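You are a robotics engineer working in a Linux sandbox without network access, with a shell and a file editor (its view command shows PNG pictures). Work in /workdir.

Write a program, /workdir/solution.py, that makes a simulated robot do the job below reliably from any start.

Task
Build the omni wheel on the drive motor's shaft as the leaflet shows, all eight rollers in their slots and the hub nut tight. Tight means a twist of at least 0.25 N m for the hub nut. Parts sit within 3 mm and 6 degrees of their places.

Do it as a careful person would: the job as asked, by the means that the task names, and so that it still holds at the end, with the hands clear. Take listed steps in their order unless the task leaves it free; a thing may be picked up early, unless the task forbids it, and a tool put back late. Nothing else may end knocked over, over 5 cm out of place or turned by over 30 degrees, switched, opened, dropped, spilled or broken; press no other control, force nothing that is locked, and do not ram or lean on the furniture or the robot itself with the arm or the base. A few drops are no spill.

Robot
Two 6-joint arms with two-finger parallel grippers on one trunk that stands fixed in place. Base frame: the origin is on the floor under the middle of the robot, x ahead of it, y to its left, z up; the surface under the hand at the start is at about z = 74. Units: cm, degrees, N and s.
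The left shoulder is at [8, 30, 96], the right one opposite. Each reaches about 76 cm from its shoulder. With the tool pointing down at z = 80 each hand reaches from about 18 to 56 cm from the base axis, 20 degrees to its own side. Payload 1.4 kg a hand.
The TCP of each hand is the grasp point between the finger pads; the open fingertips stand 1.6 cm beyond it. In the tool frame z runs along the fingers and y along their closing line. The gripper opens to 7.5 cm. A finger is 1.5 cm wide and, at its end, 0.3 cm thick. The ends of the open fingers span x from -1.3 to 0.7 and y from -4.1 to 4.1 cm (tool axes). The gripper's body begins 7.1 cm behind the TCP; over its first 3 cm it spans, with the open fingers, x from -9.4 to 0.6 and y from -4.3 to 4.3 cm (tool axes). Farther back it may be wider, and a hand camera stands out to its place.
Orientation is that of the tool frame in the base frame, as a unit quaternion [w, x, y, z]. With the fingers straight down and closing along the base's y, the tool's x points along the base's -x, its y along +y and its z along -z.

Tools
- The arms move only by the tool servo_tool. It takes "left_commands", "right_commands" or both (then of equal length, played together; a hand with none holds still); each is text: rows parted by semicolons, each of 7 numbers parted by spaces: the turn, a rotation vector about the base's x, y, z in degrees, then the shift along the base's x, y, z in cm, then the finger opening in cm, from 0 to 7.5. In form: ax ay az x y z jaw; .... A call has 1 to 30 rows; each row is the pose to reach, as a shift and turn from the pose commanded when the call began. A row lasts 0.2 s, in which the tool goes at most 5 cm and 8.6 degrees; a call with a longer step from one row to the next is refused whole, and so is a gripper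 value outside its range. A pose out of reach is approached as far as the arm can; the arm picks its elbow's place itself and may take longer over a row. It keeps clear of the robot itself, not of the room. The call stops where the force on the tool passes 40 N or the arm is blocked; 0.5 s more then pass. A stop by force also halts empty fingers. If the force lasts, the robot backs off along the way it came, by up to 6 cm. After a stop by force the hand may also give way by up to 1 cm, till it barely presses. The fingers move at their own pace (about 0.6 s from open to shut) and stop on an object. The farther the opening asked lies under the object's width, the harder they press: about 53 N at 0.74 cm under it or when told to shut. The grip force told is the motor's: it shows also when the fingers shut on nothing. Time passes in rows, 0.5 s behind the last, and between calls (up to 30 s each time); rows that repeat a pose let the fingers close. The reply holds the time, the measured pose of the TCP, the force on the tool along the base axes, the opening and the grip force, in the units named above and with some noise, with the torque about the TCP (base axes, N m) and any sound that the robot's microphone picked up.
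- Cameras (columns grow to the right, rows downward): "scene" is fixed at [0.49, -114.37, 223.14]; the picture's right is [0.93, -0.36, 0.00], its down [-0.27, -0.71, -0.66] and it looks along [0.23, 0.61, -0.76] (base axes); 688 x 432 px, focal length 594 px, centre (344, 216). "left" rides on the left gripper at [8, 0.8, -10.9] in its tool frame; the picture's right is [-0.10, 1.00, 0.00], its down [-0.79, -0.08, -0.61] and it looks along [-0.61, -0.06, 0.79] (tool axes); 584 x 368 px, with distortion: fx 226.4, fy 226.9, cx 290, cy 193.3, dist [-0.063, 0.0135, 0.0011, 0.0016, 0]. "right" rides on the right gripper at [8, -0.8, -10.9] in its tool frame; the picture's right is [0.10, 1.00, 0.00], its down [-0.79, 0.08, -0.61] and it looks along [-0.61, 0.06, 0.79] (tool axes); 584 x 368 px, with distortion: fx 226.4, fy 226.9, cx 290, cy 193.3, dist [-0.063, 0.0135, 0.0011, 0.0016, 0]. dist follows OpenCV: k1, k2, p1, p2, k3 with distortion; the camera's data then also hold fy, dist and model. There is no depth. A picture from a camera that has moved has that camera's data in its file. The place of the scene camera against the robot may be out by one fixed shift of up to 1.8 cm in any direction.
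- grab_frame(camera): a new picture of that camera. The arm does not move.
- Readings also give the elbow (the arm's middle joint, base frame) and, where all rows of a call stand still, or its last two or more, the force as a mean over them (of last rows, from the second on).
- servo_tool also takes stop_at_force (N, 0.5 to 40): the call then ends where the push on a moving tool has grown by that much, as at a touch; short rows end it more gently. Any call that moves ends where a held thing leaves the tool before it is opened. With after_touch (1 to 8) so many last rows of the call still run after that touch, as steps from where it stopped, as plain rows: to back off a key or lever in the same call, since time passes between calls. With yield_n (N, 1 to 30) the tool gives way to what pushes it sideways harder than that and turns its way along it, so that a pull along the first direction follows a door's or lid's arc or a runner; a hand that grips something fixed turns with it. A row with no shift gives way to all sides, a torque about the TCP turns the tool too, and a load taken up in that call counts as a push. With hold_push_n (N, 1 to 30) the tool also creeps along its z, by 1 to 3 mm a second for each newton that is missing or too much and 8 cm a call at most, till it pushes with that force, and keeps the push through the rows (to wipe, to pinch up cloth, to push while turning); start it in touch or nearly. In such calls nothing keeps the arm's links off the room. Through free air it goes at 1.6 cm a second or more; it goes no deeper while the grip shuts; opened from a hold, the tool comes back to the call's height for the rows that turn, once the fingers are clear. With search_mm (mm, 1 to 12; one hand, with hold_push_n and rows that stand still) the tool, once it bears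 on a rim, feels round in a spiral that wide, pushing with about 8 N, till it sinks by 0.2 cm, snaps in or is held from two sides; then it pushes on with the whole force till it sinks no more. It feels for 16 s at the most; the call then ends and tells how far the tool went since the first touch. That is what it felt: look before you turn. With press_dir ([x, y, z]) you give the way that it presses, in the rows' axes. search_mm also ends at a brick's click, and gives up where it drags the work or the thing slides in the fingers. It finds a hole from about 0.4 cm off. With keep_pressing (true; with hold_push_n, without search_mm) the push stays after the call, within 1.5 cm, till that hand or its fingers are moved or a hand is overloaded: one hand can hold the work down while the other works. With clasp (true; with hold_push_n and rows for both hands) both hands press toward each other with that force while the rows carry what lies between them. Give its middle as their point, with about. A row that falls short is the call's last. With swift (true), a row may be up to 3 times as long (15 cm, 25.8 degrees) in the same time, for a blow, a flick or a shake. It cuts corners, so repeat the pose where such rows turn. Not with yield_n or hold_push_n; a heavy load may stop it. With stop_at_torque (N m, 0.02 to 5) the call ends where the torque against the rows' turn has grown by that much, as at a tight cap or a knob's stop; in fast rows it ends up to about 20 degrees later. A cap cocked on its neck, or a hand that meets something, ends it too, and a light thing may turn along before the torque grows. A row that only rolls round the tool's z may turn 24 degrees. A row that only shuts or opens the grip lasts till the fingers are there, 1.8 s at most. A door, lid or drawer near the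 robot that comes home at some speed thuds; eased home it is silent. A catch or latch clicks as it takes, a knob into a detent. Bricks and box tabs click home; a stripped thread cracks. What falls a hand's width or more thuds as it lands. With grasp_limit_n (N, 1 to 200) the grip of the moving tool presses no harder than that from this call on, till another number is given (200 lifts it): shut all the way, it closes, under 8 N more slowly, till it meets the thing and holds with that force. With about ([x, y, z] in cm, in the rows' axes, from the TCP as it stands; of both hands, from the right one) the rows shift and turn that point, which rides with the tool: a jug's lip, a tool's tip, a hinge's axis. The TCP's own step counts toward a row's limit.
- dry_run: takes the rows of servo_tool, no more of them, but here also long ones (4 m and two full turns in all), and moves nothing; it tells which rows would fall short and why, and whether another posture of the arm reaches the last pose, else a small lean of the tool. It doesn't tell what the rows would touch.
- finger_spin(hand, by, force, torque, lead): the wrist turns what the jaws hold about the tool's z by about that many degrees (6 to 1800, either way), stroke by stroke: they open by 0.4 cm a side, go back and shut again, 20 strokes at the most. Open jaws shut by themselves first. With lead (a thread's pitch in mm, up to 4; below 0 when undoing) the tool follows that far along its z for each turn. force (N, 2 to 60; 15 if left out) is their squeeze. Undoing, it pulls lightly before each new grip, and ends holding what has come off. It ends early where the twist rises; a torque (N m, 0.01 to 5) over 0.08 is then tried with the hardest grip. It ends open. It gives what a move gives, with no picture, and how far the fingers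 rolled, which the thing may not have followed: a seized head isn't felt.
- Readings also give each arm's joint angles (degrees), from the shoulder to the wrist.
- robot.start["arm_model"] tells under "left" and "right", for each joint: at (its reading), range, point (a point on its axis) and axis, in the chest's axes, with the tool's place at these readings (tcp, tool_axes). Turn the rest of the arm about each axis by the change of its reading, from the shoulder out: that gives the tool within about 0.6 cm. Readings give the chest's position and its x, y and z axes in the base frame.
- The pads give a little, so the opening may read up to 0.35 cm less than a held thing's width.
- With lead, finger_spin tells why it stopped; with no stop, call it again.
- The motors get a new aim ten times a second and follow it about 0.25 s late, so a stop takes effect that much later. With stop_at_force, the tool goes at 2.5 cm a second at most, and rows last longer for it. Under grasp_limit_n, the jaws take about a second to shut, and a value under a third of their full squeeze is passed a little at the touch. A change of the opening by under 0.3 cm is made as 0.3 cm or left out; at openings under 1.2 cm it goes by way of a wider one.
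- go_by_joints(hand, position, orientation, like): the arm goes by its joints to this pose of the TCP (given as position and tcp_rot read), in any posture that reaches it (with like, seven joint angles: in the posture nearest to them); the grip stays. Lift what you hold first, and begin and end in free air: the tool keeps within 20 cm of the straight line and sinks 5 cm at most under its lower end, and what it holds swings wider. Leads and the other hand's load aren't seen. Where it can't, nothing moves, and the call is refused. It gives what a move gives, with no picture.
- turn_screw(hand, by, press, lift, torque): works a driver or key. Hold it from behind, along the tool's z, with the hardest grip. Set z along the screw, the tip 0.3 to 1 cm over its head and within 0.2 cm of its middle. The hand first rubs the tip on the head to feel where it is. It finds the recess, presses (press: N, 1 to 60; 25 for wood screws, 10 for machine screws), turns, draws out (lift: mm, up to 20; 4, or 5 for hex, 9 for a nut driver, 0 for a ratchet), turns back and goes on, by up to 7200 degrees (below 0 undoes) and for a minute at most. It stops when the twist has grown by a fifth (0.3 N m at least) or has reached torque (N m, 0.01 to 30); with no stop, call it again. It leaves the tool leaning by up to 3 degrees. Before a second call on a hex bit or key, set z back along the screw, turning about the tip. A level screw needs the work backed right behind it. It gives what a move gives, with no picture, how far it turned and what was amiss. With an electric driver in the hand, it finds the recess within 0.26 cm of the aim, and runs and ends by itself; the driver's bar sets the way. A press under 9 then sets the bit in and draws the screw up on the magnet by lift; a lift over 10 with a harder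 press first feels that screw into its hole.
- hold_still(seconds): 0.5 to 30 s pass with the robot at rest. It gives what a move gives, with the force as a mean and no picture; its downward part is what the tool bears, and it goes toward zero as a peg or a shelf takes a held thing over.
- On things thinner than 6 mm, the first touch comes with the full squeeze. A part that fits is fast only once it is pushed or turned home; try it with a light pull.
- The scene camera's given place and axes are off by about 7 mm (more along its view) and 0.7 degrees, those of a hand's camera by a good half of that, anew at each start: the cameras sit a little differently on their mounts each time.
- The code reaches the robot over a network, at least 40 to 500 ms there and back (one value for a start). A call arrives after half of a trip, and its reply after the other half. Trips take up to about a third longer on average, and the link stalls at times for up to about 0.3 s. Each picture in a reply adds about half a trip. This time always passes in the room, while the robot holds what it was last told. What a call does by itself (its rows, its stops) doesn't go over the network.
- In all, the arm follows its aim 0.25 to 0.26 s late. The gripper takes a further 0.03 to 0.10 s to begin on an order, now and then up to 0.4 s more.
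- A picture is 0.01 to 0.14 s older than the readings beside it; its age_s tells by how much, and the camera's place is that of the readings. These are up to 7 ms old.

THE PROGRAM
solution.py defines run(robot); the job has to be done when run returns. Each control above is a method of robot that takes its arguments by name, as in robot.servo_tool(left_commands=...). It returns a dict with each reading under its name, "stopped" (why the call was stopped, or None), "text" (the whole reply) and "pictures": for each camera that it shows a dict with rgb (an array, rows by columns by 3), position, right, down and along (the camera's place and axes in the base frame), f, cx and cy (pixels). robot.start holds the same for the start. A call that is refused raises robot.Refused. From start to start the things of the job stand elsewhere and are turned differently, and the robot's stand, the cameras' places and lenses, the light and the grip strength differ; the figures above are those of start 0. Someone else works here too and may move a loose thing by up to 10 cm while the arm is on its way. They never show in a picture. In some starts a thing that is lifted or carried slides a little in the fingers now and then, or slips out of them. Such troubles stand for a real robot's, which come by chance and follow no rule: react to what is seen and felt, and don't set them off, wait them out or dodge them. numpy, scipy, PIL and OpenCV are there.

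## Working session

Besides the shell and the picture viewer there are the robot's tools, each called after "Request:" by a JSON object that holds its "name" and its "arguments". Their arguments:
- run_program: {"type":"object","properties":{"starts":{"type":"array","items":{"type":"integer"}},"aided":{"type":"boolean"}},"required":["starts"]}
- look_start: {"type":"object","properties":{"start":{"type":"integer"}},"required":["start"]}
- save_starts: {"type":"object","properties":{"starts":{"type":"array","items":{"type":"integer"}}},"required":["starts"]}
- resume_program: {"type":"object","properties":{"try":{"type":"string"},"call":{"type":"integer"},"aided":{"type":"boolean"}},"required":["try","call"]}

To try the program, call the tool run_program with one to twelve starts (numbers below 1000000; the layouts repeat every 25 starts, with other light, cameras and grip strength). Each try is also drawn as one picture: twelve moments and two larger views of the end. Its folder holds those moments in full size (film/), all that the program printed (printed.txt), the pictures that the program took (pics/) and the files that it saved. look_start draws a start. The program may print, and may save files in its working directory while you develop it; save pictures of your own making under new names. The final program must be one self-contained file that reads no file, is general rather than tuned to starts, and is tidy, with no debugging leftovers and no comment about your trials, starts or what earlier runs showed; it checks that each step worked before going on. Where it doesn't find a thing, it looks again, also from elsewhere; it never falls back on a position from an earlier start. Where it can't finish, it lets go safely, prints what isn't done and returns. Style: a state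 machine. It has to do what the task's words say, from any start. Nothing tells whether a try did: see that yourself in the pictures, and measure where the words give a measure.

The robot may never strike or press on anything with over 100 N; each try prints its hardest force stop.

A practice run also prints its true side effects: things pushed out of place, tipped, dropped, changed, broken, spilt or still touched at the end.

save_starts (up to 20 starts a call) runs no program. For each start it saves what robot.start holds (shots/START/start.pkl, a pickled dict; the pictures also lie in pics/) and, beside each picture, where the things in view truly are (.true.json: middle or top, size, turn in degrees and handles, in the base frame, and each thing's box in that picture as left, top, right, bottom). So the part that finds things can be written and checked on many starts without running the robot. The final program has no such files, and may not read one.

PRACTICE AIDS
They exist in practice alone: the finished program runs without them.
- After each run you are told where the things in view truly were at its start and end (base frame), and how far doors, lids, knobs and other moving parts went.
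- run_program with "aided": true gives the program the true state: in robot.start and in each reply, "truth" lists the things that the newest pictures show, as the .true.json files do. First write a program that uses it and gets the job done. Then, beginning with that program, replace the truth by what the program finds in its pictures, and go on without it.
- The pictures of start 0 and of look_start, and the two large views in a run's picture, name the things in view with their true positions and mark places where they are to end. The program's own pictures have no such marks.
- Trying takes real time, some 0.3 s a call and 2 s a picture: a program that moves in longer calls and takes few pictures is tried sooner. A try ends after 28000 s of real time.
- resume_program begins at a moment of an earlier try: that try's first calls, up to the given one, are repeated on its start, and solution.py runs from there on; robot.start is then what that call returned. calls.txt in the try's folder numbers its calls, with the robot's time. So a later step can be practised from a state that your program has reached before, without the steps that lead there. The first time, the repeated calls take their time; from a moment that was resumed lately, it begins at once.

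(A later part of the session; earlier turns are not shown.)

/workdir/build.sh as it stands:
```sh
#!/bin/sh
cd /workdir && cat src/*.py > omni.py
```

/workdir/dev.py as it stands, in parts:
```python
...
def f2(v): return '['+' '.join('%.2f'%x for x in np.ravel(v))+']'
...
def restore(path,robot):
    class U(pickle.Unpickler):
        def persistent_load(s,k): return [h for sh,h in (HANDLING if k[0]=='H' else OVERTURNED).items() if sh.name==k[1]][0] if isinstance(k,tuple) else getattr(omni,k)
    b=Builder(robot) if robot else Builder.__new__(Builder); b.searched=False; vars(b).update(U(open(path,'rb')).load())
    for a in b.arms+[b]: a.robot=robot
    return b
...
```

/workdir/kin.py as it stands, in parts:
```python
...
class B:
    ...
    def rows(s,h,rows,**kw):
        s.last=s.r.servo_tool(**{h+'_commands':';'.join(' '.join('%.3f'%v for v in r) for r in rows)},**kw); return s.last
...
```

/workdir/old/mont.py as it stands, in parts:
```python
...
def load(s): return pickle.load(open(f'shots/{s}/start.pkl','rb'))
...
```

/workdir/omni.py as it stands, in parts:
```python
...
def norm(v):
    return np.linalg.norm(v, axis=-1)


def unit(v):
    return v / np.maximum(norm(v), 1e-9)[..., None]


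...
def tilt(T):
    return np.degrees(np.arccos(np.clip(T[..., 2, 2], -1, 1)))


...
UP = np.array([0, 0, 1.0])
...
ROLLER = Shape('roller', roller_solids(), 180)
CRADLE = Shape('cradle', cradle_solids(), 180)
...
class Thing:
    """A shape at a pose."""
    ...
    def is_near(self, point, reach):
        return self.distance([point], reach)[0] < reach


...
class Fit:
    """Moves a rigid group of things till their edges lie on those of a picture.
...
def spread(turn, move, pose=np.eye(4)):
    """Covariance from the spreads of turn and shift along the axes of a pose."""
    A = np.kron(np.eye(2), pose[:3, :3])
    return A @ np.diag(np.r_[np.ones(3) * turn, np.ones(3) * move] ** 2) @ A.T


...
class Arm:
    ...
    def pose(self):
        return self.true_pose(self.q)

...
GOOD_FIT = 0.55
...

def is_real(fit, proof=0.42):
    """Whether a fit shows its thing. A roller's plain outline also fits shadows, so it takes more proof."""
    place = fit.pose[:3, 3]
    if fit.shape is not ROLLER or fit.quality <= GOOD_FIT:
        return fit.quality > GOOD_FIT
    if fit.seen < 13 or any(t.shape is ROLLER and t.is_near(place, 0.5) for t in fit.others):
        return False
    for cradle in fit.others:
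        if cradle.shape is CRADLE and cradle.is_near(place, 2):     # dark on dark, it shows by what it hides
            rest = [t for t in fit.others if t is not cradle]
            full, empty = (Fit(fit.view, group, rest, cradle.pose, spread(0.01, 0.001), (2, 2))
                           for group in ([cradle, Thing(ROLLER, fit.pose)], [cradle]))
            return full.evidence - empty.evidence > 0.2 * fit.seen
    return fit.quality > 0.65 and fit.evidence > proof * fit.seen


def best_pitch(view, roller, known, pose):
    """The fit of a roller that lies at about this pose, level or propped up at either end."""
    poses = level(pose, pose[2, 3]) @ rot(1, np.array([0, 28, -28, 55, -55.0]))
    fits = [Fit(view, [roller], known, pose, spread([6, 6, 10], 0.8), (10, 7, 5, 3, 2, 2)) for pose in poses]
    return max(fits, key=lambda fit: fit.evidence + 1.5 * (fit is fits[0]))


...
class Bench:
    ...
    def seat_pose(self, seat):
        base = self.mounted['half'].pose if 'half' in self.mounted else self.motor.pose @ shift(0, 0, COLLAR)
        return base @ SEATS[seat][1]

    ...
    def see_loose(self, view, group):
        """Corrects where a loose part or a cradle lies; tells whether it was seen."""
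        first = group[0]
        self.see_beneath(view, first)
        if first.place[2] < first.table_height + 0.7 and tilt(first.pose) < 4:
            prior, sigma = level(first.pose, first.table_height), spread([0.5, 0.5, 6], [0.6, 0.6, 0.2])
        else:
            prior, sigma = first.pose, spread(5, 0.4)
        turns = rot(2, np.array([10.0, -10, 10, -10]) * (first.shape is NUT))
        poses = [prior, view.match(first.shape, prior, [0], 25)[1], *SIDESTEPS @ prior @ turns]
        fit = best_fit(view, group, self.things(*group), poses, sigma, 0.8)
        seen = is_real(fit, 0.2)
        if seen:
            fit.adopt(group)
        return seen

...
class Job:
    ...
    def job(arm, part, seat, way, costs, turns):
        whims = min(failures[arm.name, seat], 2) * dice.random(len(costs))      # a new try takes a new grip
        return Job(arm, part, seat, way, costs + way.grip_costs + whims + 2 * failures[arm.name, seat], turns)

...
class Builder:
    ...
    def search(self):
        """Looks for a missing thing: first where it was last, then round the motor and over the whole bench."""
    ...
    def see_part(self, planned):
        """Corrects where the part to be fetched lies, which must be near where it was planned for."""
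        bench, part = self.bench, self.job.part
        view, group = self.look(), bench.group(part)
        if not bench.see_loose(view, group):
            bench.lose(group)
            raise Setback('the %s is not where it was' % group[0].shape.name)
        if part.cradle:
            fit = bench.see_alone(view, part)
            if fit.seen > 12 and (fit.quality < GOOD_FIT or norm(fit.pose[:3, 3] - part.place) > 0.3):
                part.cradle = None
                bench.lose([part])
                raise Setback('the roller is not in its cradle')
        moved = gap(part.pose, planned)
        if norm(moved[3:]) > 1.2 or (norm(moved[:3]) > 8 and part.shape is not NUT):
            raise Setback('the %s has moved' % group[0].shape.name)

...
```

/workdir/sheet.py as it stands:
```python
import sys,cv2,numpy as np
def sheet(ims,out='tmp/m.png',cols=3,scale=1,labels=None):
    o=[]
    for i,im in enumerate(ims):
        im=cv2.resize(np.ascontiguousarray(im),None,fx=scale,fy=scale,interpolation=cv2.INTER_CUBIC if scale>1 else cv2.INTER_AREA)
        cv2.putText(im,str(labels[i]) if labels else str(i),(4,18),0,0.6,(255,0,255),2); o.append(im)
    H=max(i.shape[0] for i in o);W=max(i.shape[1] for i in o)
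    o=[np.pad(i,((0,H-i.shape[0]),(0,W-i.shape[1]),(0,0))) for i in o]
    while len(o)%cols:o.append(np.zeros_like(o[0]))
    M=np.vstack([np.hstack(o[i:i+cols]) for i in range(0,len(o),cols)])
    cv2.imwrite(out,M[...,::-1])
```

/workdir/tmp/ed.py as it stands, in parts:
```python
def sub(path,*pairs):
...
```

```bash
cd /workdir && cp -r src old/src_055 && cd tmp && cat ed.py && cat > e1.py <<'EOF'
from ed import sub
sub('e_bench.py', ("def is_real(", "def best_pitch("), '''def is_real(fit, expected=False):
    """Whether a fit shows its thing. A roller's outline also fits shadows, so an unexpected one takes more proof."""
    place = fit.pose[:3, 3]
    if fit.shape is not ROLLER:
        return fit.quality > GOOD_FIT
    if fit.seen < 12 or fit.quality <= (0.4 if expected else GOOD_FIT):
        return False
    if any(t.shape is ROLLER and t.is_near(place, 0.5) for t in fit.others):
        return False
    for cradle in fit.others:
        if cradle.shape is CRADLE and cradle.is_near(place, 2):     # dark on dark, it shows by what it hides
            rest = [t for t in fit.others if t is not cradle]
            full, empty = (Fit(fit.view, group, rest, cradle.pose, spread(0.01, 0.001), (2, 2))
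                           for group in ([cradle, Thing(ROLLER, fit.pose)], [cradle]))
            return full.evidence - empty.evidence > (0.05 if expected else 0.2) * fit.seen
    return fit.quality > 0.65 and fit.evidence > (0.2 if expected else 0.42) * fit.seen


''', "is_real(fit, 0.2)", "is_real(fit, expected=True)")
sub('g_task.py', "if fit.seen > 12 and (fit.quality < GOOD_FIT or norm(fit.pose[:3, 3] - part.place) > 0.3):",
 "if fit.seen > 12 and (not is_real(fit, expected=True) or norm(fit.pose[:3, 3] - part.place) > 0.3):")
EOF
python e1.py; cd ..; ./build.sh; sed -n '/^def is_real/,/^def sightings/p' omni.py
```

```text
def sub(path,*pairs):
    p='/workdir/src/'+path; s=open(p).read()
    for a,b in zip(pairs[::2],pairs[1::2]):
        if isinstance(a,tuple):
            assert s.count(a[0])==1,(s.count(a[0]),a[0]); i=s.index(a[0]); j=s.index(a[1],i); s=s[:i]+b+s[j:]
        else:
            assert s.count(a)==1,(s.count(a),a); s=s.replace(a,b)
    open(p,'w').write(s)
def is_real(fit, expected=False):
    """Whether a fit shows its thing. A roller's outline also fits shadows, so an unexpected one takes more proof."""
    place = fit.pose[:3, 3]
    if fit.shape is not ROLLER:
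        return fit.quality > GOOD_FIT
    if fit.seen < 12 or fit.quality <= (0.4 if expected else GOOD_FIT):
        return False
    if any(t.shape is ROLLER and t.is_near(place, 0.5) for t in fit.others):
        return False
    for cradle in fit.others:
        if cradle.shape is CRADLE and cradle.is_near(place, 2):     # dark on dark, it shows by what it hides
            rest = [t for t in fit.others if t is not cradle]
            full, empty = (Fit(fit.view, group, rest, cradle.pose, spread(0.01, 0.001), (2, 2))
                           for group in ([cradle, Thing(ROLLER, fit.pose)], [cradle]))
            return full.evidence - empty.evidence > (0.05 if expected else 0.2) * fit.seen
    return fit.quality > 0.65 and fit.evidence > (0.2 if expected else 0.42) * fit.seen


def best_pitch(view, roller, known, pose):
    """The fit of a roller that lies at about this pose, level or propped up at either end."""
    poses = level(pose, pose[2, 3]) @ rot(1, np.array([0, 28, -28, 55, -55.0]))
    fits = [Fit(view, [roller], known, pose, spread([6, 6, 10], 0.8), (10, 7, 5, 3, 2, 2)) for pose in poses]
    return max(fits, key=lambda fit: fit.evidence + 1.5 * (fit is fits[0]))


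def sightings(view, group, known, sigma):
```

```bash
cd /workdir && for r in 142 148 151 153 149; do echo == $r; awk '/job .* hub nut/{p=1} /^REACH_NUT/{p=0} p' runs/055_start$r/dev.txt | grep -v "fit " | awk '/^SEAT/{p=1} p' | cut -c1-130; done
```

```text
== 142
SEAT @363 t=684
   glide 364 off[-0.24 -0.27 2.46] rot[6.51 -6.33 0.07] f[1.9, 1.7, -0.9] w4.56 tw0.04
   => seen off[0.04 -0.43 2.43] rot[7.22 -6.30 -0.56] f[1.9, 1.7, -0.9] w4.56 tw0.04
   glide 366 off[-0.19 -0.13 2.51] rot[6.93 -6.57 0.24] f[1.8, 1.7, -0.6] w4.56 tw0.00
   trim 366 off[-0.19 -0.13 2.51] rot[6.93 -6.57 0.24] f[1.8, 1.7, -0.6] w4.56 tw0.00
   => seen off[-0.22 -0.14 2.50] rot[6.39 -6.76 0.71] f[1.8, 1.7, -0.6] w4.56 tw0.00
   dip 368 off[-0.28 -0.19 1.78] rot[5.58 -6.73 0.93] f[-1.1, -0.3, 2.1] w4.56 tw-0.02
   bear 369 off[0.09 0.64 1.81] rot[4.17 -3.69 0.70] f[-2.1, -2.7, 3.0] w4.56 tw0.00
   ENTER False
   relax 370 off[0.14 0.69 1.98] rot[4.20 -3.72 0.70] f[0.8, 0.1, 0.5] w4.56 tw0.00
   glide 371 off[0.04 0.61 2.57] rot[4.10 -3.61 0.69] f[0.5, 0.9, -2.0] w4.56 tw-0.05
   glide 372 off[0.19 -0.19 2.29] rot[6.68 6.35 0.18] f[-1.9, -2.9, -1.7] w4.56 tw0.00
   => seen off[0.10 -0.20 2.45] rot[6.61 6.26 -0.18] f[-1.9, -2.9, -1.7] w4.56 tw0.00
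   trim 376 off[0.25 -0.08 2.60] rot[6.72 6.34 -0.26] f[-2.2, -1.9, -0.7] w4.56 tw-0.01
   => seen off[0.28 -0.10 2.55] rot[6.68 6.56 -0.06] f[-2.2, -1.9, -0.7] w4.56 tw-0.01
   dip 378 off[0.21 -0.19 1.91] rot[6.25 7.10 -0.13] f[-1.2, -1.5, 2.5] w4.56 tw0.00
   bear 379 off[-0.18 0.47 1.83] rot[3.29 2.98 0.73] f[-1.5, 0.5, 7.0] w4.56 tw-0.02
   ENTER False
   relax 380 off[-0.08 0.56 2.09] rot[3.47 2.70 0.86] f[0.0, 0.7, 0.8] w4.56 tw-0.03
   glide 381 off[-0.16 0.50 2.72] rot[3.28 2.90 0.85] f[-2.1, -1.6, -1.5] w4.56 tw0.02
   glide 382 off[-0.19 -0.43 2.59] rot[6.65 -6.62 0.32] f[2.0, 2.4, -0.8] w4.56 tw0.01
   => seen off[-0.10 -0.41 2.42] rot[7.18 -6.57 -0.62] f[2.0, 2.4, -0.8] w4.56 tw0.01
   trim 384 off[-0.18 -0.30 2.42] rot[7.14 -6.68 -0.51] f[3.0, 1.8, -1.0] w4.56 tw0.03
   => seen off[-0.22 -0.32 2.44] rot[7.03 -6.66 -0.72] f[3.0, 1.8, -1.0] w4.56 tw0.03
   dip 386 off[-0.30 -0.34 1.78] rot[6.39 -6.42 -0.75] f[-2.0, -1.6, 1.9] w4.56 tw-0.02
   bear 387 off[0.29 0.59 1.84] rot[4.45 -4.02 0.41] f[-1.6, -3.0, 1.8] w4.56 tw0.01
   ENTER False
   relax 388 off[0.33 0.62 1.97] rot[4.45 -4.06 0.46] f[-0.9, 0.1, -1.2] w4.56 tw0.02
   glide 389 off[0.31 0.60 2.52] rot[4.20 -3.85 0.49] f[-0.6, 0.6, -3.0] w4.56 tw-0.01
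   glide 390 off[0.27 -0.03 2.33] rot[6.78 6.33 -0.06] f[-2.7, -1.6, -0.9] w4.56 tw0.01
   => seen off[0.16 -0.01 2.51] rot[6.72 6.27 0.71] f[-2.7, -1.6, -0.9] w4.56 tw0.01
   trim 393 off[0.24 0.01 2.38] rot[6.82 6.32 0.66] f[-1.8, -0.6, 0.1] w4.56 tw0.01
   => seen off[0.31 0.09 2.38] rot[6.69 5.88 1.03] f[-1.8, -0.6, 0.1] w4.56 tw0.01
   dip 395 off[0.33 0.10 1.95] rot[6.53 6.07 1.00] f[-2.7, -1.6, 0.7] w4.56 tw0.02
   bear 396 off[0.20 0.28 1.85] rot[2.97 2.43 0.51] f[0.7, -0.2, 6.5] w4.56 tw0.01
   ENTER False
   relax 397 off[0.27 0.30 2.01] rot[3.06 2.18 0.47] f[-1.0, -1.2, -0.2] w4.56 tw0.01
   glide 398 off[0.27 0.24 2.47] rot[2.90 2.14 0.39] f[-1.5, -1.5, -1.0] w4.56 tw-0.03
   glide 399 off[-0.38 -0.24 2.56] rot[6.65 -6.58 0.09] f[2.2, 2.2, -1.1] w4.56 tw-0.01
   => seen off[-0.32 -0.34 2.40] rot[7.16 -5.93 -0.41] f[2.2, 2.2, -1.1] w4.56 tw-0.01
   trim 401 off[-0.26 -0.15 2.53] rot[7.51 -6.40 -0.40] f[2.1, 1.2, 0.3] w4.56 tw0.01
   => seen off[-0.23 -0.12 2.53] rot[7.63 -6.32 -0.60] f[2.1, 1.2, 0.3] w4.56 tw0.01
   dip 403 off[-0.36 -0.03 1.31] rot[7.06 -5.75 -0.44] f[-0.5, -0.7, 0.2] w4.56 tw0.03
   bear 404 off[-0.28 0.08 0.78] rot[3.35 -2.31 0.13] f[-1.5, -1.5, -0.5] w4.56 tw0.00
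   ENTER True
   bear 405 off[-0.33 0.00 0.59] rot[0.01 0.94 0.03] f[-4.8, -3.5, 3.4] w4.56 tw-0.03
   => seen off[-0.28 -0.03 0.81] rot[-0.25 0.18 0.17] f[-4.8, -3.5, 3.4] w4.56 tw-0.03
   PRESS True
RELEASE @406 t=763
   relax 407 f[-0.6, -0.2, 1.3] w4.56 tw-0.06
   let_go 408 f[1.5, 1.0, 0.6] w6.36 tw-0.05
   glide 409 f[0.5, 0.7, -0.1] w6.36 tw0.03
   seated nut True [-0.03 0.00 0.73]
CHOOSE @410 t=770
== 148
SEAT @398 t=804
   glide 399 off[-0.31 -0.05 2.57] rot[6.54 -6.54 0.51] f[1.9, 2.1, -0.3] w4.56 tw-0.04
   => seen off[-0.07 -0.21 2.60] rot[6.89 -6.36 0.41] f[1.9, 2.1, -0.3] w4.56 tw-0.04
   dip 401 off[-0.18 -0.31 1.72] rot[6.89 -5.62 0.20] f[-2.1, -0.5, 2.8] w4.56 tw0.01
   bear 402 off[0.39 0.40 1.82] rot[4.00 -4.21 -0.05] f[-2.7, -1.2, 2.8] w4.56 tw-0.01
   ENTER False
   relax 403 off[0.45 0.43 2.00] rot[4.07 -4.34 -0.02] f[-1.4, 0.0, -0.4] w4.56 tw0.00
   glide 404 off[0.40 0.41 2.58] rot[3.92 -4.11 -0.03] f[-1.0, -0.5, -0.4] w4.56 tw0.01
   glide 405 off[-0.38 0.23 2.21] rot[-6.23 -6.33 0.04] f[-3.0, -2.4, -0.9] w4.56 tw0.02
   => seen off[-0.27 0.11 2.35] rot[-6.32 -7.02 0.69] f[-3.0, -2.4, -0.9] w4.56 tw0.02
   trim 412 off[-0.21 0.33 2.70] rot[-6.67 -7.28 1.12] f[-2.5, -0.8, -2.3] w4.56 tw-0.04
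   => seen off[-0.23 0.35 2.70] rot[-6.87 -6.94 1.48] f[-2.5, -0.8, -2.3] w4.56 tw-0.04
   glide 414 off[-0.34 0.08 2.39] rot[-6.22 -6.43 -0.17] f[0.4, 0.0, -0.5] w4.56 tw0.03
   trim 417 off[-0.04 0.27 2.48] rot[-5.73 -7.05 -0.31] f[2.3, 2.3, -1.5] w4.56 tw0.04
   => seen off[-0.02 0.38 2.36] rot[-5.69 -6.96 -0.22] f[2.3, 2.3, -1.5] w4.56 tw0.04
   trim 423 off[-0.11 0.25 2.48] rot[-5.88 -6.79 -0.38] f[1.7, 1.0, -1.4] w4.56 tw0.04
   dip 424 off[-0.04 0.32 1.78] rot[-5.97 -6.67 -0.34] f[0.2, -0.8, 1.5] w4.56 tw-0.02
   bear 425 off[0.58 -0.35 1.82] rot[-3.45 -4.00 -0.81] f[-2.1, -1.7, 2.9] w4.56 tw0.02
   ENTER False
   relax 426 off[0.61 -0.33 1.96] rot[-3.35 -4.14 -0.82] f[-2.2, -1.2, -0.8] w4.56 tw0.02
   glide 427 off[0.60 -0.33 2.74] rot[-3.41 -4.05 -0.83] f[-2.5, -1.1, -1.4] w4.56 tw0.00
   glide 428 off[-0.16 -0.32 2.66] rot[6.63 -6.51 0.32] f[2.6, 1.7, -0.5] w4.56 tw-0.01
   => seen off[-0.19 -0.31 2.60] rot[6.67 -6.23 0.14] f[2.6, 1.7, -0.5] w4.56 tw-0.01
   dip 430 off[-0.28 -0.30 1.63] rot[6.69 -5.74 -0.01] f[-1.6, -0.9, 1.4] w4.56 tw0.02
   bear 431 off[-0.17 -0.05 0.68] rot[2.97 -2.29 0.34] f[-1.8, -0.8, 0.7] w4.56 tw0.00
   ENTER True
   bear 432 off[-0.31 -0.02 0.50] rot[0.25 0.87 0.35] f[-2.8, -2.4, 3.6] w4.56 tw0.02
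   => seen off[-0.10 -0.08 0.77] rot[0.29 -0.19 0.26] f[-2.8, -2.4, 3.6] w4.56 tw0.02
   PRESS True
RELEASE @433 t=868
   relax 434 f[1.3, 0.6, -0.7] w4.56 tw0.00
   let_go 435 f[-1.8, -0.2, -0.2] w6.36 tw0.02
   glide 436 f[0.4, 0.0, -0.2] w6.36 tw0.05
   seated nut True [-0.03 -0.05 0.72]
CHOOSE @437 t=874
== 151
SEAT @349 t=695
   glide 350 off[-0.36 -0.16 2.35] rot[6.16 -6.21 0.23] f[1.5, 2.4, -0.2] w4.52 tw-0.01
   => seen off[-0.31 -0.17 2.05] rot[5.57 -6.22 0.37] f[1.5, 2.4, -0.2] w4.52 tw-0.01
   glide 352 off[-0.39 -0.22 2.21] rot[6.21 -6.36 0.07] f[2.2, 1.7, -0.2] w4.52 tw0.00
   trim 354 off[-0.17 -0.04 2.46] rot[6.81 -6.81 -0.08] f[1.5, 2.1, -0.3] w4.52 tw0.00
   => seen off[0.04 -0.21 2.42] rot[6.93 -6.84 -0.78] f[1.5, 2.1, -0.3] w4.52 tw0.00
   trim 358 off[-0.11 -0.09 2.45] rot[6.94 -7.00 -0.73] f[0.8, 1.7, -1.3] w4.52 tw0.05
   => seen off[-0.08 -0.09 2.47] rot[6.92 -6.98 -1.00] f[0.8, 1.7, -1.3] w4.52 tw0.05
   dip 360 off[-0.21 -0.14 1.82] rot[6.40 -6.58 -0.91] f[-1.4, -1.8, 0.8] w4.52 tw0.04
   bear 361 off[0.01 0.16 1.73] rot[3.81 -3.58 -0.10] f[-2.1, -2.4, 3.2] w4.52 tw-0.06
   ENTER False
   relax 362 off[0.05 0.19 1.95] rot[3.81 -3.69 0.00] f[-0.8, -0.2, -0.5] w4.52 tw0.01
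   glide 363 off[-0.15 -0.06 2.09] rot[3.09 -3.14 -0.00] f[0.4, 0.0, -1.4] w4.52 tw0.00
   glide 364 off[0.01 -0.18 2.33] rot[6.61 6.26 0.09] f[-1.7, -2.8, -1.4] w4.52 tw0.04
   => seen off[-0.02 -0.23 2.53] rot[6.74 6.29 -0.28] f[-1.7, -2.8, -1.4] w4.52 tw0.04
   trim 367 off[0.21 -0.12 2.33] rot[7.21 6.00 -0.29] f[0.1, 0.6, 0.7] w4.52 tw0.00
   => seen off[0.27 -0.01 2.40] rot[7.28 5.76 -0.13] f[0.1, 0.6, 0.7] w4.52 tw0.00
   dip 369 off[0.23 -0.06 1.96] rot[7.08 5.96 -0.15] f[-1.8, -0.8, 1.0] w4.52 tw-0.01
   bear 370 off[0.11 0.06 1.95] rot[3.67 2.62 0.22] f[-1.2, -2.2, 2.6] w4.52 tw0.00
   ENTER False
   relax 371 off[0.19 0.13 2.15] rot[3.79 2.44 0.20] f[0.4, 1.5, -0.1] w4.52 tw-0.01
   glide 372 off[0.22 0.07 2.18] rot[3.67 2.38 0.09] f[-1.1, -1.2, -1.3] w4.52 tw-0.01
   glide 373 off[-0.30 -0.38 2.42] rot[6.34 -6.15 0.12] f[1.2, 2.0, -1.0] w4.52 tw0.02
   => seen off[-0.30 -0.44 2.13] rot[5.91 -6.13 0.45] f[1.2, 2.0, -1.0] w4.52 tw0.02
   glide 375 off[-0.26 -0.39 2.41] rot[6.50 -6.36 0.11] f[0.8, 2.9, -0.5] w4.52 tw0.02
   trim 376 off[-0.19 -0.26 2.40] rot[6.86 -6.68 0.10] f[1.4, 1.7, -0.2] w4.52 tw0.01
   => seen off[-0.22 -0.29 2.41] rot[6.87 -6.56 0.35] f[1.4, 1.7, -0.2] w4.52 tw0.01
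   dip 378 off[-0.38 -0.30 1.27] rot[6.47 -6.24 0.48] f[0.1, -0.6, 0.2] w4.52 tw0.07
   bear 379 off[-0.33 -0.21 0.71] rot[2.53 -2.55 0.33] f[-1.5, -1.7, -0.7] w4.52 tw0.01
   ENTER True
   bear 380 off[-0.40 -0.25 0.40] rot[-0.48 0.87 0.11] f[-3.4, -4.0, 3.7] w4.52 tw-0.02
   => seen off[-0.31 -0.23 0.85] rot[-0.04 0.28 -0.38] f[-3.4, -4.0, 3.7] w4.52 tw-0.02
   PRESS True
RELEASE @381 t=753
   relax 382 f[-0.5, 0.3, 2.4] w4.52 tw0.00
   let_go 383 f[0.1, 1.6, 0.1] w6.42 tw-0.02
   glide 384 f[0.6, -0.1, -1.4] w6.42 tw0.00
   seated nut True [-0.06 -0.06 0.76]
CHOOSE @385 t=760
== 153
SEAT @380 t=700
   glide 381 off[-0.24 0.17 2.31] rot[-6.83 -6.64 -0.03] f[2.2, -1.1, 0.0] w4.58 tw0.01
   => seen off[-0.28 -0.02 2.18] rot[-6.98 -6.60 -0.84] f[2.2, -1.1, 0.0] w4.58 tw0.01
   glide 383 off[-0.07 0.08 2.49] rot[-6.63 -6.98 -0.26] f[-0.7, -1.1, -2.0] w4.58 tw0.00
   trim 383 off[-0.07 0.08 2.49] rot[-6.63 -6.98 -0.26] f[-0.7, -1.1, -2.0] w4.58 tw0.00
   => seen off[-0.15 0.12 2.46] rot[-7.03 -6.64 1.37] f[-0.7, -1.1, -2.0] w4.58 tw0.00
   glide 385 off[-0.10 0.29 2.44] rot[-6.38 -6.80 0.21] f[-0.1, -0.3, -1.2] w4.58 tw0.01
   trim 387 off[-0.03 0.13 2.54] rot[-6.45 -7.20 -0.04] f[0.9, -0.1, -0.5] w4.58 tw0.04
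   => seen off[0.00 0.15 2.58] rot[-6.38 -7.14 -0.46] f[0.9, -0.1, -0.5] w4.58 tw0.04
   dip 389 off[0.05 0.11 1.91] rot[-6.16 -6.78 -0.47] f[-2.1, 1.3, 2.0] w4.58 tw-0.03
   bear 390 off[0.48 -0.28 1.91] rot[-3.70 -4.32 -0.33] f[-2.7, 1.6, 3.1] w4.58 tw-0.01
   ENTER False
   relax 391 off[0.53 -0.30 2.01] rot[-3.71 -4.34 -0.33] f[-1.5, 0.7, 0.6] w4.58 tw0.01
   glide 392 off[0.65 -0.36 2.67] rot[-3.77 -4.47 -0.33] f[-0.5, 0.8, -0.8] w4.58 tw-0.04
   glide 393 off[-0.15 -0.39 2.40] rot[6.07 -6.68 -0.16] f[-2.2, 2.0, -0.5] w4.58 tw-0.05
   => seen off[-0.14 -0.32 2.50] rot[5.98 -6.82 -0.56] f[-2.2, 2.0, -0.5] w4.58 tw-0.05
   dip 395 off[-0.25 -0.28 1.92] rot[6.31 -6.21 -0.42] f[-0.8, 1.1, 0.4] w4.58 tw-0.04
   bear 396 off[-0.12 0.10 0.94] rot[3.46 -2.62 -0.04] f[-2.4, 1.3, 0.0] w4.58 tw0.05
   ENTER True
   bear 397 off[-0.18 0.09 0.79] rot[0.79 0.17 -0.01] f[-3.9, 1.9, 3.3] w4.58 tw0.01
   => seen off[-0.09 0.04 0.80] rot[0.50 -0.05 -0.15] f[-3.9, 1.9, 3.3] w4.58 tw0.01
   PRESS True
RELEASE @398 t=731
   relax 399 f[-1.1, 0.0, 0.2] w4.58 tw0.01
   let_go 400 f[-0.1, -0.1, -0.5] w6.38 tw0.06
   glide 401 f[0.5, 0.2, -1.8] w6.38 tw-0.01
   seated nut True [-0.05 0.03 0.77]
CHOOSE @402 t=736
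== 149
SEAT @343 t=780
   glide 344 off[-0.12 -0.18 2.43] rot[6.65 -6.73 -0.08] f[2.1, 0.8, -0.8] w4.56 tw-0.01
   => seen off[0.01 -0.12 2.25] rot[6.70 -7.07 -1.22] f[2.1, 0.8, -0.8] w4.56 tw-0.01
   glide 346 off[-0.35 -0.20 2.24] rot[6.55 -6.35 0.14] f[2.2, 1.8, -1.0] w4.56 tw-0.03
   trim 352 off[-0.02 -0.11 2.83] rot[6.83 -7.00 0.32] f[0.8, 0.8, -1.2] w4.56 tw0.00
   => seen off[-0.10 -0.17 2.85] rot[6.21 -6.68 1.12] f[0.8, 0.8, -1.2] w4.56 tw0.00
   dip 354 off[-0.44 -0.37 1.69] rot[5.36 -5.19 1.08] f[-1.8, -1.7, 1.6] w4.56 tw-0.03
   bear 355 off[-0.04 0.05 0.76] rot[2.91 -3.18 0.28] f[-1.8, -1.7, -0.5] w4.56 tw0.00
   ENTER True
   bear 356 off[-0.11 0.02 0.50] rot[-0.13 0.14 0.02] f[-2.2, -3.3, 2.9] w4.59 tw0.03
   => seen off[-0.01 0.03 0.73] rot[-0.30 0.56 0.06] f[-2.2, -3.3, 2.9] w4.59 tw0.03
   PRESS True
RELEASE @357 t=808
   relax 358 f[-1.6, -1.7, -1.0] w4.56 tw0.02
   let_go 359 f[0.4, 0.4, -0.1] w6.37 tw0.02
   glide 360 f[1.0, -0.4, -0.4] w6.37 tw0.00
   seated nut True [-0.04 0.03 0.76]
CHOOSE @361 t=816
```

```bash
cd /workdir/tmp && cat > nutb.py <<'EOF'
import sys,glob,os,pickle,re
sys.path.insert(0,'/workdir'); os.chdir('/workdir/tmp')
import dev, omni
from dev import *
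name=sys.argv[1]; rows=[]; tries=[]
for d in sorted(glob.glob('/workdir/runs/04[358]_*')+glob.glob('/workdir/runs/055_*')+[g for a in sys.argv[2:] for g in glob.glob('/workdir/runs/%s_*'%a)]):
    txt=open(d+'/dev.txt').read()
    for blk in txt.split('\nCHOOSE @')[1:]:
        m=re.search(r' job (\w+) ([a-z ]+) \[',blk)
        s=re.search(r'\nSEAT @(\d+)',blk)
        if not m or m[2]!=name or not s: continue
        try: b=restore(d+'/s%04d_seat.pkl'%int(s[1]),None)
        except Exception as e: continue
        arm=b.arm; S=b.bench.seat_pose(b.job.seat)[:3,:3]; T=arm.pose
        v=unit(T[:3,1]*[1,1,0]); u=np.cross(UP,v)   # u: tool x, level
        if u@T[:3,0]<0: u=-u
        M=np.array([u,v,UP])@S
        body=blk[s.start():]
        for t in re.finditer(r'dip \d+ off\[([^\]]*)\] rot\[([^\]]*)\].*\n.*bear \d+ off\[([^\]]*)\].*\n\s+ENTER (\w+)',body):
            o,r,o2=(M@np.array(t[k].split(),float) for k in(1,2,3)); slope=unit(np.cross(r,UP))
            tries.append((*o,*slope[:2],t[4]=='True',*o2))
        p=re.search(r'=> seen off\[([^\]]*)\] rot\[([^\]]*)\].*\n\s+PRESS True',body)
        if p: rows.append((*(M@np.array(p[1].split(),float)),arm.side,180-tilt(T),body.count('ENTER'))); print(d[-12:],f2(rows[-1]))
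R=np.array(rows); print('mean',R.mean(0).round(2),'sd',R.std(0).round(2))
for s in(1,-1): print(s,R[R[:,3]==s].mean(0).round(2),R[R[:,3]==s].std(0).round(2))
pickle.dump(tries,open('tries.pkl','wb'))
EOF
OMP_NUM_THREADS=1 python nutb.py "hub nut"
python - <<'EOF'
import pickle,numpy as np,cv2
T=np.array(pickle.load(open('/workdir/tmp/tries.pkl','rb')),float)
im=np.full((700,700,3),255,np.uint8)
P=lambda p:(int(350+p[0]*450),int(350-p[1]*450))
for k in np.arange(-.7,.71,.1): cv2.line(im,P((k,-1)),P((k,1)),(220,220,220)); cv2.line(im,P((-1,k)),P((1,k)),(220,220,220))
cv2.line(im,P((0,-1)),P((0,1)),(0,0,0)); cv2.line(im,P((-1,0)),P((1,0)),(0,0,0))
for t in T:
    c=(0,160,0) if t[5] else (0,0,255)
    cv2.circle(im,P(t[:2]),4,c,-1); cv2.line(im,P(t[:2]),P(t[:2]+.06*t[3:5]),c)
cv2.imwrite('/workdir/tmp/m.png',im); print(len(T),T[:,5].mean())
EOF
```

```text
043_start100 [0.19 -0.03 0.90 -1.00 16.09 1.00]
043_start101 [0.13 -0.01 0.78 -1.00 34.95 1.00]
043_start103 [0.13 -0.04 0.80 1.00 14.55 1.00]
043_start104 [-0.13 -0.03 0.64 1.00 15.30 1.00]
043_start105 [0.32 -0.02 0.78 -1.00 45.05 1.00]
043_start106 [0.03 -0.01 0.76 1.00 24.27 1.00]
043_start107 [0.14 -0.01 0.79 -1.00 29.58 3.00]
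043_start108 [0.19 -0.06 0.79 -1.00 35.25 1.00]
043_start109 [-0.01 0.02 0.73 -1.00 24.19 1.00]
043_start111 [0.14 -0.03 0.80 -1.00 30.70 1.00]
043_start113 [0.14 -0.04 0.84 -1.00 19.85 1.00]
045_start110 [0.11 -0.02 0.77 -1.00 34.12 1.00]
045_start112 [0.16 -0.01 0.78 -1.00 34.50 1.00]
045_start114 [-0.10 0.04 0.67 -1.00 21.22 1.00]
045_start115 [0.17 -0.02 0.76 -1.00 34.83 1.00]
045_start116 [0.28 0.03 0.84 1.00 29.82 1.00]
045_start117 [0.23 -0.05 0.80 -1.00 35.01 1.00]
045_start118 [0.06 0.00 0.78 1.00 19.50 1.00]
045_start119 [0.13 -0.01 0.80 -1.00 24.69 1.00]
045_start120 [0.03 0.00 0.77 -1.00 30.10 1.00]
045_start122 [0.05 -0.01 0.79 -1.00 23.44 1.00]
045_start127 [0.13 0.01 0.76 -1.00 34.24 1.00]
048_start123 [0.16 -0.01 0.80 -1.00 29.91 1.00]
048_start125 [0.01 0.04 0.77 -1.00 23.91 1.00]
048_start126 [0.33 -0.02 0.84 -1.00 34.74 1.00]
048_start128 [0.06 -0.01 0.78 1.00 14.72 1.00]
048_start129 [0.09 -0.01 0.82 1.00 15.34 1.00]
048_start134 [0.11 -0.00 0.81 -1.00 24.65 2.00]
048_start136 [0.09 -0.01 0.75 -1.00 30.44 1.00]
048_start138 [0.14 -0.02 0.83 -1.00 20.64 1.00]
048_start139 [0.15 -0.02 0.83 -1.00 19.60 1.00]
048_start145 [0.14 -0.02 0.82 -1.00 29.23 1.00]
048_start146 [0.07 0.02 0.77 -1.00 25.89 1.00]
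055_start140 [0.27 -0.04 0.83 -1.00 34.61 1.00]
055_start141 [0.15 0.01 0.78 1.00 30.12 1.00]
055_start142 [0.27 -0.03 0.81 -1.00 34.87 5.00]
055_start143 [-0.04 -0.01 0.70 1.00 19.47 1.00]
055_start144 [0.10 0.03 0.80 -1.00 24.57 1.00]
055_start147 [0.07 0.01 0.75 -1.00 28.74 1.00]
055_start148 [0.12 -0.02 0.77 -1.00 29.26 3.00]
055_start149 [0.01 0.03 0.73 -1.00 14.88 1.00]
055_start150 [0.08 -0.02 0.77 -1.00 25.07 1.00]
055_start151 [0.37 -0.05 0.85 -1.00 35.02 3.00]
055_start152 [0.14 0.04 0.92 1.00 1.03 1.00]
055_start153 [0.08 0.04 0.80 1.00 14.67 2.00]
mean [ 0.12 -0.01  0.79 -0.51 26.06  1.27] sd [0.1  0.02 0.05 0.86 8.23 0.77]
1 [ 0.08  0.    0.78  1.   18.07  1.09] [0.1  0.03 0.07 0.   7.78 0.29]
-1 [ 0.14 -0.01  0.79 -1.   28.64  1.32] [0.1  0.02 0.04 0.   6.54 0.87]
57 0.7894736842105263
```

View /workdir/tmp/m.png

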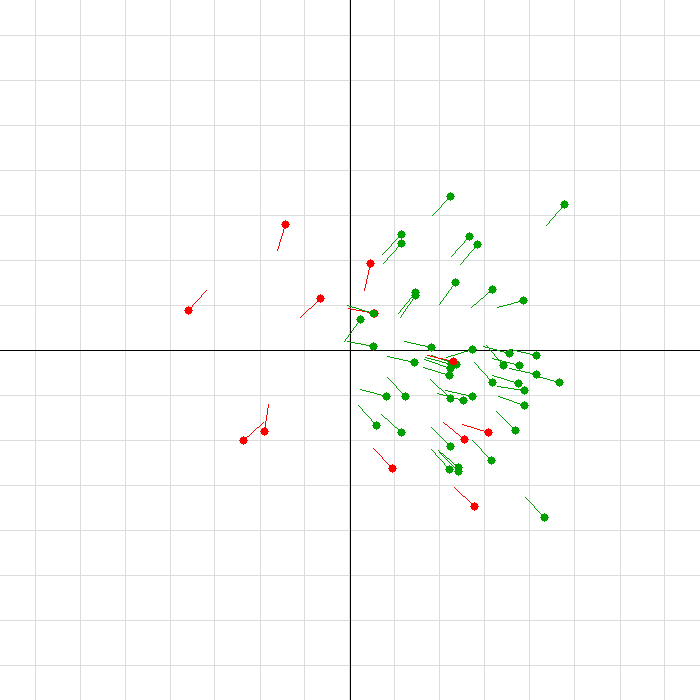

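```bash
cd /workdir/tmp && export OMP_NUM_THREADS=1; for p in "slotted half" cover roller; do echo == $p; python nutb.py "$p" > nb.txt; tail -3 nb.txt; python - <<'EOF'
import numpy as np,re
R=np.array([re.search(r'\[(.*)\]',l)[1].split() for l in open('nb.txt') if '_start' in l],float)
for lo,hi in((-5,12),(12,22),(22,32),(32,60)):
    X=R[(R[:,4]>=lo)&(R[:,4]<hi)]
    if len(X): print('lean',lo,hi,len(X),X.mean(0).round(2),X.std(0).round(2))
EOF
done; for r in 055_start142 055_start151 055_start140 048_start126 055_start149; do echo == $r; awk '/job .* hub nut/{p=1} /^REACH_NUT/{p=0} p' ../runs/$r/dev.txt | grep "fit " | head -14| cut -c1-100; done
```

```text
== slotted half
mean [-0.04 -0.02 -0.01  0.67 21.88  1.27] sd [0.11 0.05 0.11 0.75 8.17 0.81]
1 [-0.04 -0.03 -0.01  1.   20.7   1.32] [0.11 0.04 0.12 0.   7.05 0.88]
-1 [-0.05  0.02 -0.02 -1.   27.76  1.  ] [ 0.09  0.04  0.06  0.   10.48  0.  ]
lean 12 22 29 [-3.000e-02 -3.000e-02  1.000e-02  7.900e-01  1.588e+01  1.210e+00] [0.08 0.05 0.12 0.61 1.8  0.48]
lean 22 32 12 [-5.000e-02 -2.000e-02 -3.000e-02  6.700e-01  2.777e+01  1.500e+00] [0.16 0.04 0.1  0.75 2.46 1.38]
lean 32 60 7 [-7.00e-02  0.00e+00 -3.00e-02  1.40e-01  3.66e+01  1.14e+00] [0.1  0.02 0.08 0.99 2.85 0.35]
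== cover
mean [-0.01 -0.01  0.05 -0.13 21.57  1.02] sd [0.03 0.02 0.04 0.99 7.41 0.15]
1 [-0.   -0.01  0.06  1.   16.36  1.05] [0.03 0.03 0.05 0.   3.3  0.22]
-1 [-0.02 -0.01  0.04 -1.   25.57  1.  ] [0.02 0.02 0.02 0.   7.21 0.  ]
lean 12 22 27 [-1.000e-02 -1.000e-02  5.000e-02  3.300e-01  1.602e+01  1.040e+00] [0.03 0.03 0.05 0.94 2.31 0.19]
lean 22 32 12 [-1.000e-02 -1.000e-02  5.000e-02 -6.700e-01  2.651e+01  1.000e+00] [0.02 0.02 0.01 0.75 2.53 0.  ]
lean 32 60 7 [-3.00e-02 -0.00e+00  5.00e-02 -1.00e+00  3.45e+01  1.00e+00] [0.03 0.01 0.02 0.   1.16 0.  ]
== roller
mean [ 0.02  0.    0.01  0.03 20.28  1.11] sd [0.08 0.03 0.09 1.   6.11 0.4 ]
1 [ 0.01  0.02  0.01  1.   18.91  1.1 ] [0.07 0.02 0.1  0.   4.97 0.43]
-1 [ 0.04 -0.01  0.   -1.   21.74  1.13] [0.08 0.02 0.08 0.   6.83 0.37]
lean -5 12 5 [-0.05 -0.   -0.11  0.6   9.38  1.2 ] [0.03 0.02 0.03 0.8  3.97 0.4 ]
lean 12 22 258 [ 1.000e-02  0.000e+00 -0.000e+00  1.500e-01  1.708e+01  1.090e+00] [0.08 0.03 0.09 0.99 2.08 0.35]
lean 22 32 90 [ 0.04 -0.    0.03 -0.22 25.9   1.18] [0.07 0.02 0.09 0.97 2.89 0.53]
lean 32 60 24 [ 1.000e-01 -1.000e-02  4.000e-02 -4.200e-01  3.592e+01  1.120e+00] [0.06 0.03 0.08 0.91 2.76 0.33]
== 055_start142
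   fit 353 hub nut q0.99 n60 e47 b-0.88 [-0.18 0.44 -2.13 -0.58 -0.48 -0.38] 
   fit 355 hub nut q1.00 n54 e46 b-0.44 [0.15 -0.03 -0.05 -0.03 -0.27 -0.09] 
   fit 361 hub nut q0.98 n37 e40 b-0.11 [-0.52 0.75 0.84 -0.02 -0.02 -0.15] 
   fit 363 hub nut q0.95 n37 e31 b-0.17 [0.18 0.28 0.03 -0.05 -0.00 0.02] 
   fit 363 slotted half q0.86 n460 e284 b0.14 [0.09 0.27 -0.29 0.13 -0.07 0.02] 
   fit 365 hub nut q0.87 n34 e29 b-0.11 [0.35 0.16 -0.57 -0.02 -0.01 -0.00] 
   fit 365 slotted half q0.79 n490 e272 b0.29 [-0.39 0.12 0.03 -0.31 0.11 0.03] 
   fit 367 hub nut q0.92 n36 e31 b-0.24 [-0.31 -0.14 0.42 -0.03 -0.00 0.01] 
   fit 367 slotted half q0.77 n484 e264 b0.27 [0.25 0.06 -0.02 0.00 0.03 0.02] 
   fit 373 hub nut q0.80 n34 e23 b-0.31 [-0.23 -0.25 -0.03 0.05 0.00 -0.01] 
   fit 373 slotted half q0.87 n527 e320 b0.11 [-0.12 -0.19 0.33 0.16 -0.01 -0.18] 
   fit 377 hub nut q0.84 n34 e20 b-0.09 [0.12 0.27 0.22 0.05 -0.00 -0.04] 
   fit 377 slotted half q0.88 n517 e324 b0.10 [0.14 0.06 0.01 0.00 0.03 0.01] 
   fit 383 hub nut q0.78 n37 e31 b-0.16 [0.53 0.16 -1.32 -0.07 0.01 0.01] 
== 055_start151
   fit 338 hub nut q1.00 n54 e48 b-0.23 [-0.25 0.34 -0.58 -0.17 -0.44 0.06] 
   fit 340 hub nut q1.00 n52 e47 b-0.32 [0.10 0.07 -0.39 -0.09 0.10 -0.03] 
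   fit 347 hub nut q0.97 n36 e41 b-0.06 [-0.24 0.84 0.66 -0.10 -0.05 0.00] 
   fit 349 hub nut q0.69 n36 e31 b-0.30 [-1.68 4.02 -1.59 -0.21 -0.11 -0.41] 
   fit 349 slotted half q0.87 n480 e282 b0.19 [0.39 0.74 -0.34 0.10 -0.19 -0.07] 
   fit 351 hub nut q0.93 n37 e41 b-0.33 [-0.38 -0.11 0.04 0.02 -0.01 -0.01] 
   fit 351 slotted half q0.79 n448 e235 b0.16 [0.22 -0.09 -0.08 -0.01 0.01 0.29] 
   fit 355 hub nut q0.93 n37 e38 b-0.32 [-0.00 0.05 -0.43 0.01 0.00 -0.00] 
   fit 355 slotted half q0.74 n456 e226 b0.22 [-0.16 0.04 0.26 -0.21 0.16 0.04] 
   fit 359 hub nut q0.98 n37 e44 b-0.28 [0.07 -0.01 -0.24 0.03 0.02 -0.01] 
   fit 359 slotted half q0.75 n447 e222 b0.23 [0.07 -0.05 0.02 0.01 0.02 -0.03] 
   fit 365 hub nut q0.85 n36 e30 b-0.21 [0.08 0.15 -0.23 -0.01 0.01 0.01] 
   fit 365 slotted half q0.87 n480 e296 b0.21 [-0.02 0.10 0.14 0.01 0.06 -0.20] 
   fit 368 hub nut q0.85 n36 e32 b-0.21 [-0.16 0.00 0.15 0.01 0.01 -0.01] 
== 055_start140
   fit 381 hub nut q0.99 n58 e42 b0.11 [-0.32 0.42 0.61 -0.13 -0.24 0.40] 
   fit 383 hub nut q1.00 n53 e43 b0.01 [0.16 -0.29 0.62 -0.10 0.03 -0.02] 
   fit 387 hub nut q0.99 n34 e36 b-0.05 [-0.20 -0.28 0.39 -0.14 -0.06 0.06] 
   fit 389 hub nut q1.00 n35 e33 b-0.12 [-0.08 0.56 -0.39 -0.08 -0.04 0.03] 
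   fit 389 slotted half q0.87 n475 e277 b0.20 [0.02 0.63 0.06 0.12 -0.15 -0.23] 
   fit 391 hub nut q0.97 n33 e30 b-0.13 [-0.20 -0.00 0.10 -0.01 -0.02 0.00] 
   fit 391 slotted half q0.73 n473 e226 b0.28 [0.03 -0.08 0.43 -0.27 0.13 0.26] 
   fit 394 hub nut q0.90 n35 e30 b-0.10 [-0.04 0.01 -0.10 0.03 0.02 -0.01] 
   fit 394 slotted half q0.75 n479 e238 b0.27 [0.01 0.04 -0.03 -0.00 0.04 0.05] 
   fit 398 hub nut q0.80 n32 e26 b-0.10 [0.13 -0.13 -0.44 -0.00 -0.01 0.01] 
   fit 398 slotted half q0.75 n466 e214 b0.30 [0.19 0.18 -0.13 -0.14 0.10 -0.47] 
   fit 402 slotted half q0.84 n447 e245 b0.25 [-0.02 -0.23 -0.07 0.17 0.10 0.40] 
   fit 402 hub nut q1.00 n48 e35 b0.06 [0.08 0.26 -0.14 -0.02 -0.05 -0.05] 
== 048_start126
   fit 332 hub nut q1.00 n52 e42 b-0.41 [0.03 0.41 -1.64 0.47 -0.40 -0.09] 
   fit 334 hub nut q0.96 n52 e39 b-0.47 [-0.01 0.06 0.96 0.02 0.05 -0.10] 
   fit 341 hub nut q1.00 n35 e31 b-0.16 [-0.28 0.41 0.21 -0.03 -0.00 -0.03] 
   fit 343 hub nut q1.00 n34 e30 b-0.27 [-0.16 -0.06 -0.21 -0.00 -0.01 -0.00] 
   fit 343 slotted half q0.89 n486 e287 b0.21 [-0.15 0.47 -0.23 0.21 -0.05 -0.13] 
   fit 345 hub nut q0.90 n35 e33 b-0.26 [-0.09 -0.01 -0.38 -0.02 -0.01 0.00] 
   fit 345 slotted half q0.80 n427 e227 b0.20 [0.05 -0.05 0.03 -0.03 0.38 0.21] 
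   fit 350 hub nut q0.98 n35 e32 b-0.25 [-0.03 -0.27 -0.32 0.03 0.01 0.00] 
   fit 350 slotted half q0.80 n471 e248 b0.28 [-0.04 -0.07 0.01 0.02 0.05 -0.12] 
   fit 354 hub nut q0.91 n30 e33 b-0.27 [0.65 -1.00 0.19 0.03 0.01 -0.01] 
   fit 354 slotted half q0.82 n456 e251 b0.32 [-0.17 0.12 0.26 -0.26 -0.23 -0.27] 
   fit 358 slotted half q0.90 n434 e273 b0.17 [0.12 0.00 0.00 -0.03 0.04 0.20] 
   fit 358 hub nut q0.99 n49 e34 b0.13 [-0.04 -0.03 -0.62 -0.04 -0.03 -0.03] 
== 055_start149
   fit 334 hub nut q0.98 n59 e39 b0.28 [-0.12 0.45 0.04 -0.34 0.06 0.15] 
   fit 336 hub nut q0.99 n58 e34 b0.20 [0.01 -0.08 0.29 -0.05 -0.07 0.07] 
   fit 341 hub nut q0.97 n38 e22 b0.05 [-0.27 0.32 0.16 -0.05 0.00 0.09] 
   fit 343 hub nut q0.94 n35 e21 b0.05 [-0.09 0.22 -0.58 -0.02 0.01 0.01] 
   fit 343 slotted half q0.84 n476 e249 b0.15 [-0.16 0.14 -0.16 0.13 -0.10 -0.17] 
   fit 345 hub nut q0.92 n37 e22 b0.06 [0.10 -0.35 -1.13 -0.01 0.01 0.00] 
   fit 345 slotted half q0.79 n494 e238 b0.23 [-0.01 -0.07 0.03 -0.14 -0.05 0.18] 
   fit 353 hub nut q0.97 n37 e23 b-0.04 [-0.50 0.17 0.80 -0.01 -0.01 0.01] 
   fit 353 slotted half q0.82 n499 e255 b0.23 [0.15 -0.12 0.02 0.09 0.07 -0.00] 
   fit 357 hub nut q1.00 n35 e20 b0.16 [-0.19 0.81 0.29 -0.02 -0.01 -0.02] 
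   fit 357 slotted half q0.85 n460 e255 b0.13 [-0.04 0.38 0.25 -0.14 -0.02 -0.25] 
   fit 361 slotted half q0.83 n463 e234 b0.11 [0.08 -0.21 -0.02 0.15 0.09 0.21] 
   fit 361 hub nut q0.85 n49 e23 b0.03 [-0.35 0.82 0.07 -0.03 0.03 -0.04] 
```

```bash
cd /workdir && python - <<'EOF'
import cv2,numpy as np
ims=[cv2.imread('runs/055_start151/v%04d.jpg'%n)[0:420,330:860] for n in (355,365)]
cv2.imwrite('tmp/m.png',cv2.resize(np.hstack(ims),None,fx=1.6,fy=1.6,interpolation=cv2.INTER_CUBIC))
EOF
cat dbg.py | head -40
```

```text
from omni import *
import omni,pickle,json,time
from sheet import sheet
np.set_printoptions(precision=2,suppress=True,linewidth=200)
def draw(view,fits=(),scale=2,alpha=1.3):
    im=cv2.resize(cv2.convertScaleAbs(view.rgb,alpha=alpha),None,fx=scale,fy=scale,interpolation=cv2.INTER_CUBIC)
    for f in fits:
        if not hasattr(f,'points') or len(f.points)<8: continue
        for u,s in zip(view.project(carry(f.pose,f.points)),f.signed):
            cv2.circle(im,tuple(int(round(x*8)) for x in (u+.5)*scale-.5),6,(255,0,0) if s else (0,255,0),-1,cv2.LINE_AA,3)
    return im
def truth(s):
    tr={}
    for c in('scene','left','right'):
        for t in json.load(open(f'/workdir/shots/{s%25}/pics/000_{c}.true.json'))['things']: tr[(t['name'],round(t['centre'][0]),round(t['centre'][1]))]=t
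    return list(tr.values())
class Replay:
    """feeds logged replies back"""
        s.C=pickle.load(open(path,'rb')); s.start=s.C[0][2]; s.n=0; s.Refused=RuntimeError
    def __getattr__(s,name):
        def call(**kw):
            s.n+=1
            while s.C[s.n][0]!=name: s.n+=1
            return s.C[s.n][2]
        return call
def logged_views(path,upto=41):
    """survey views of a run, calibrated"""
    C=pickle.load(open(path,'rb'))
    class R: start=C[0][2]
    b=Builder(R); views=[]; last=None
    for n,(name,kw,out) in enumerate(C[:upto+1]):
        if name=='servo_tool': last=out
        if name=='grab_frame':
            a=b.arms[kw['camera']=='right']; a.take_readings(last)
            class G:
                def grab_frame(camera): return out
            a.robot=G; views.append(a.snap()); views[-1].n=n
            if len(views) in(4,8): a.calibrate_camera(views[-4:])
    return b,views
```

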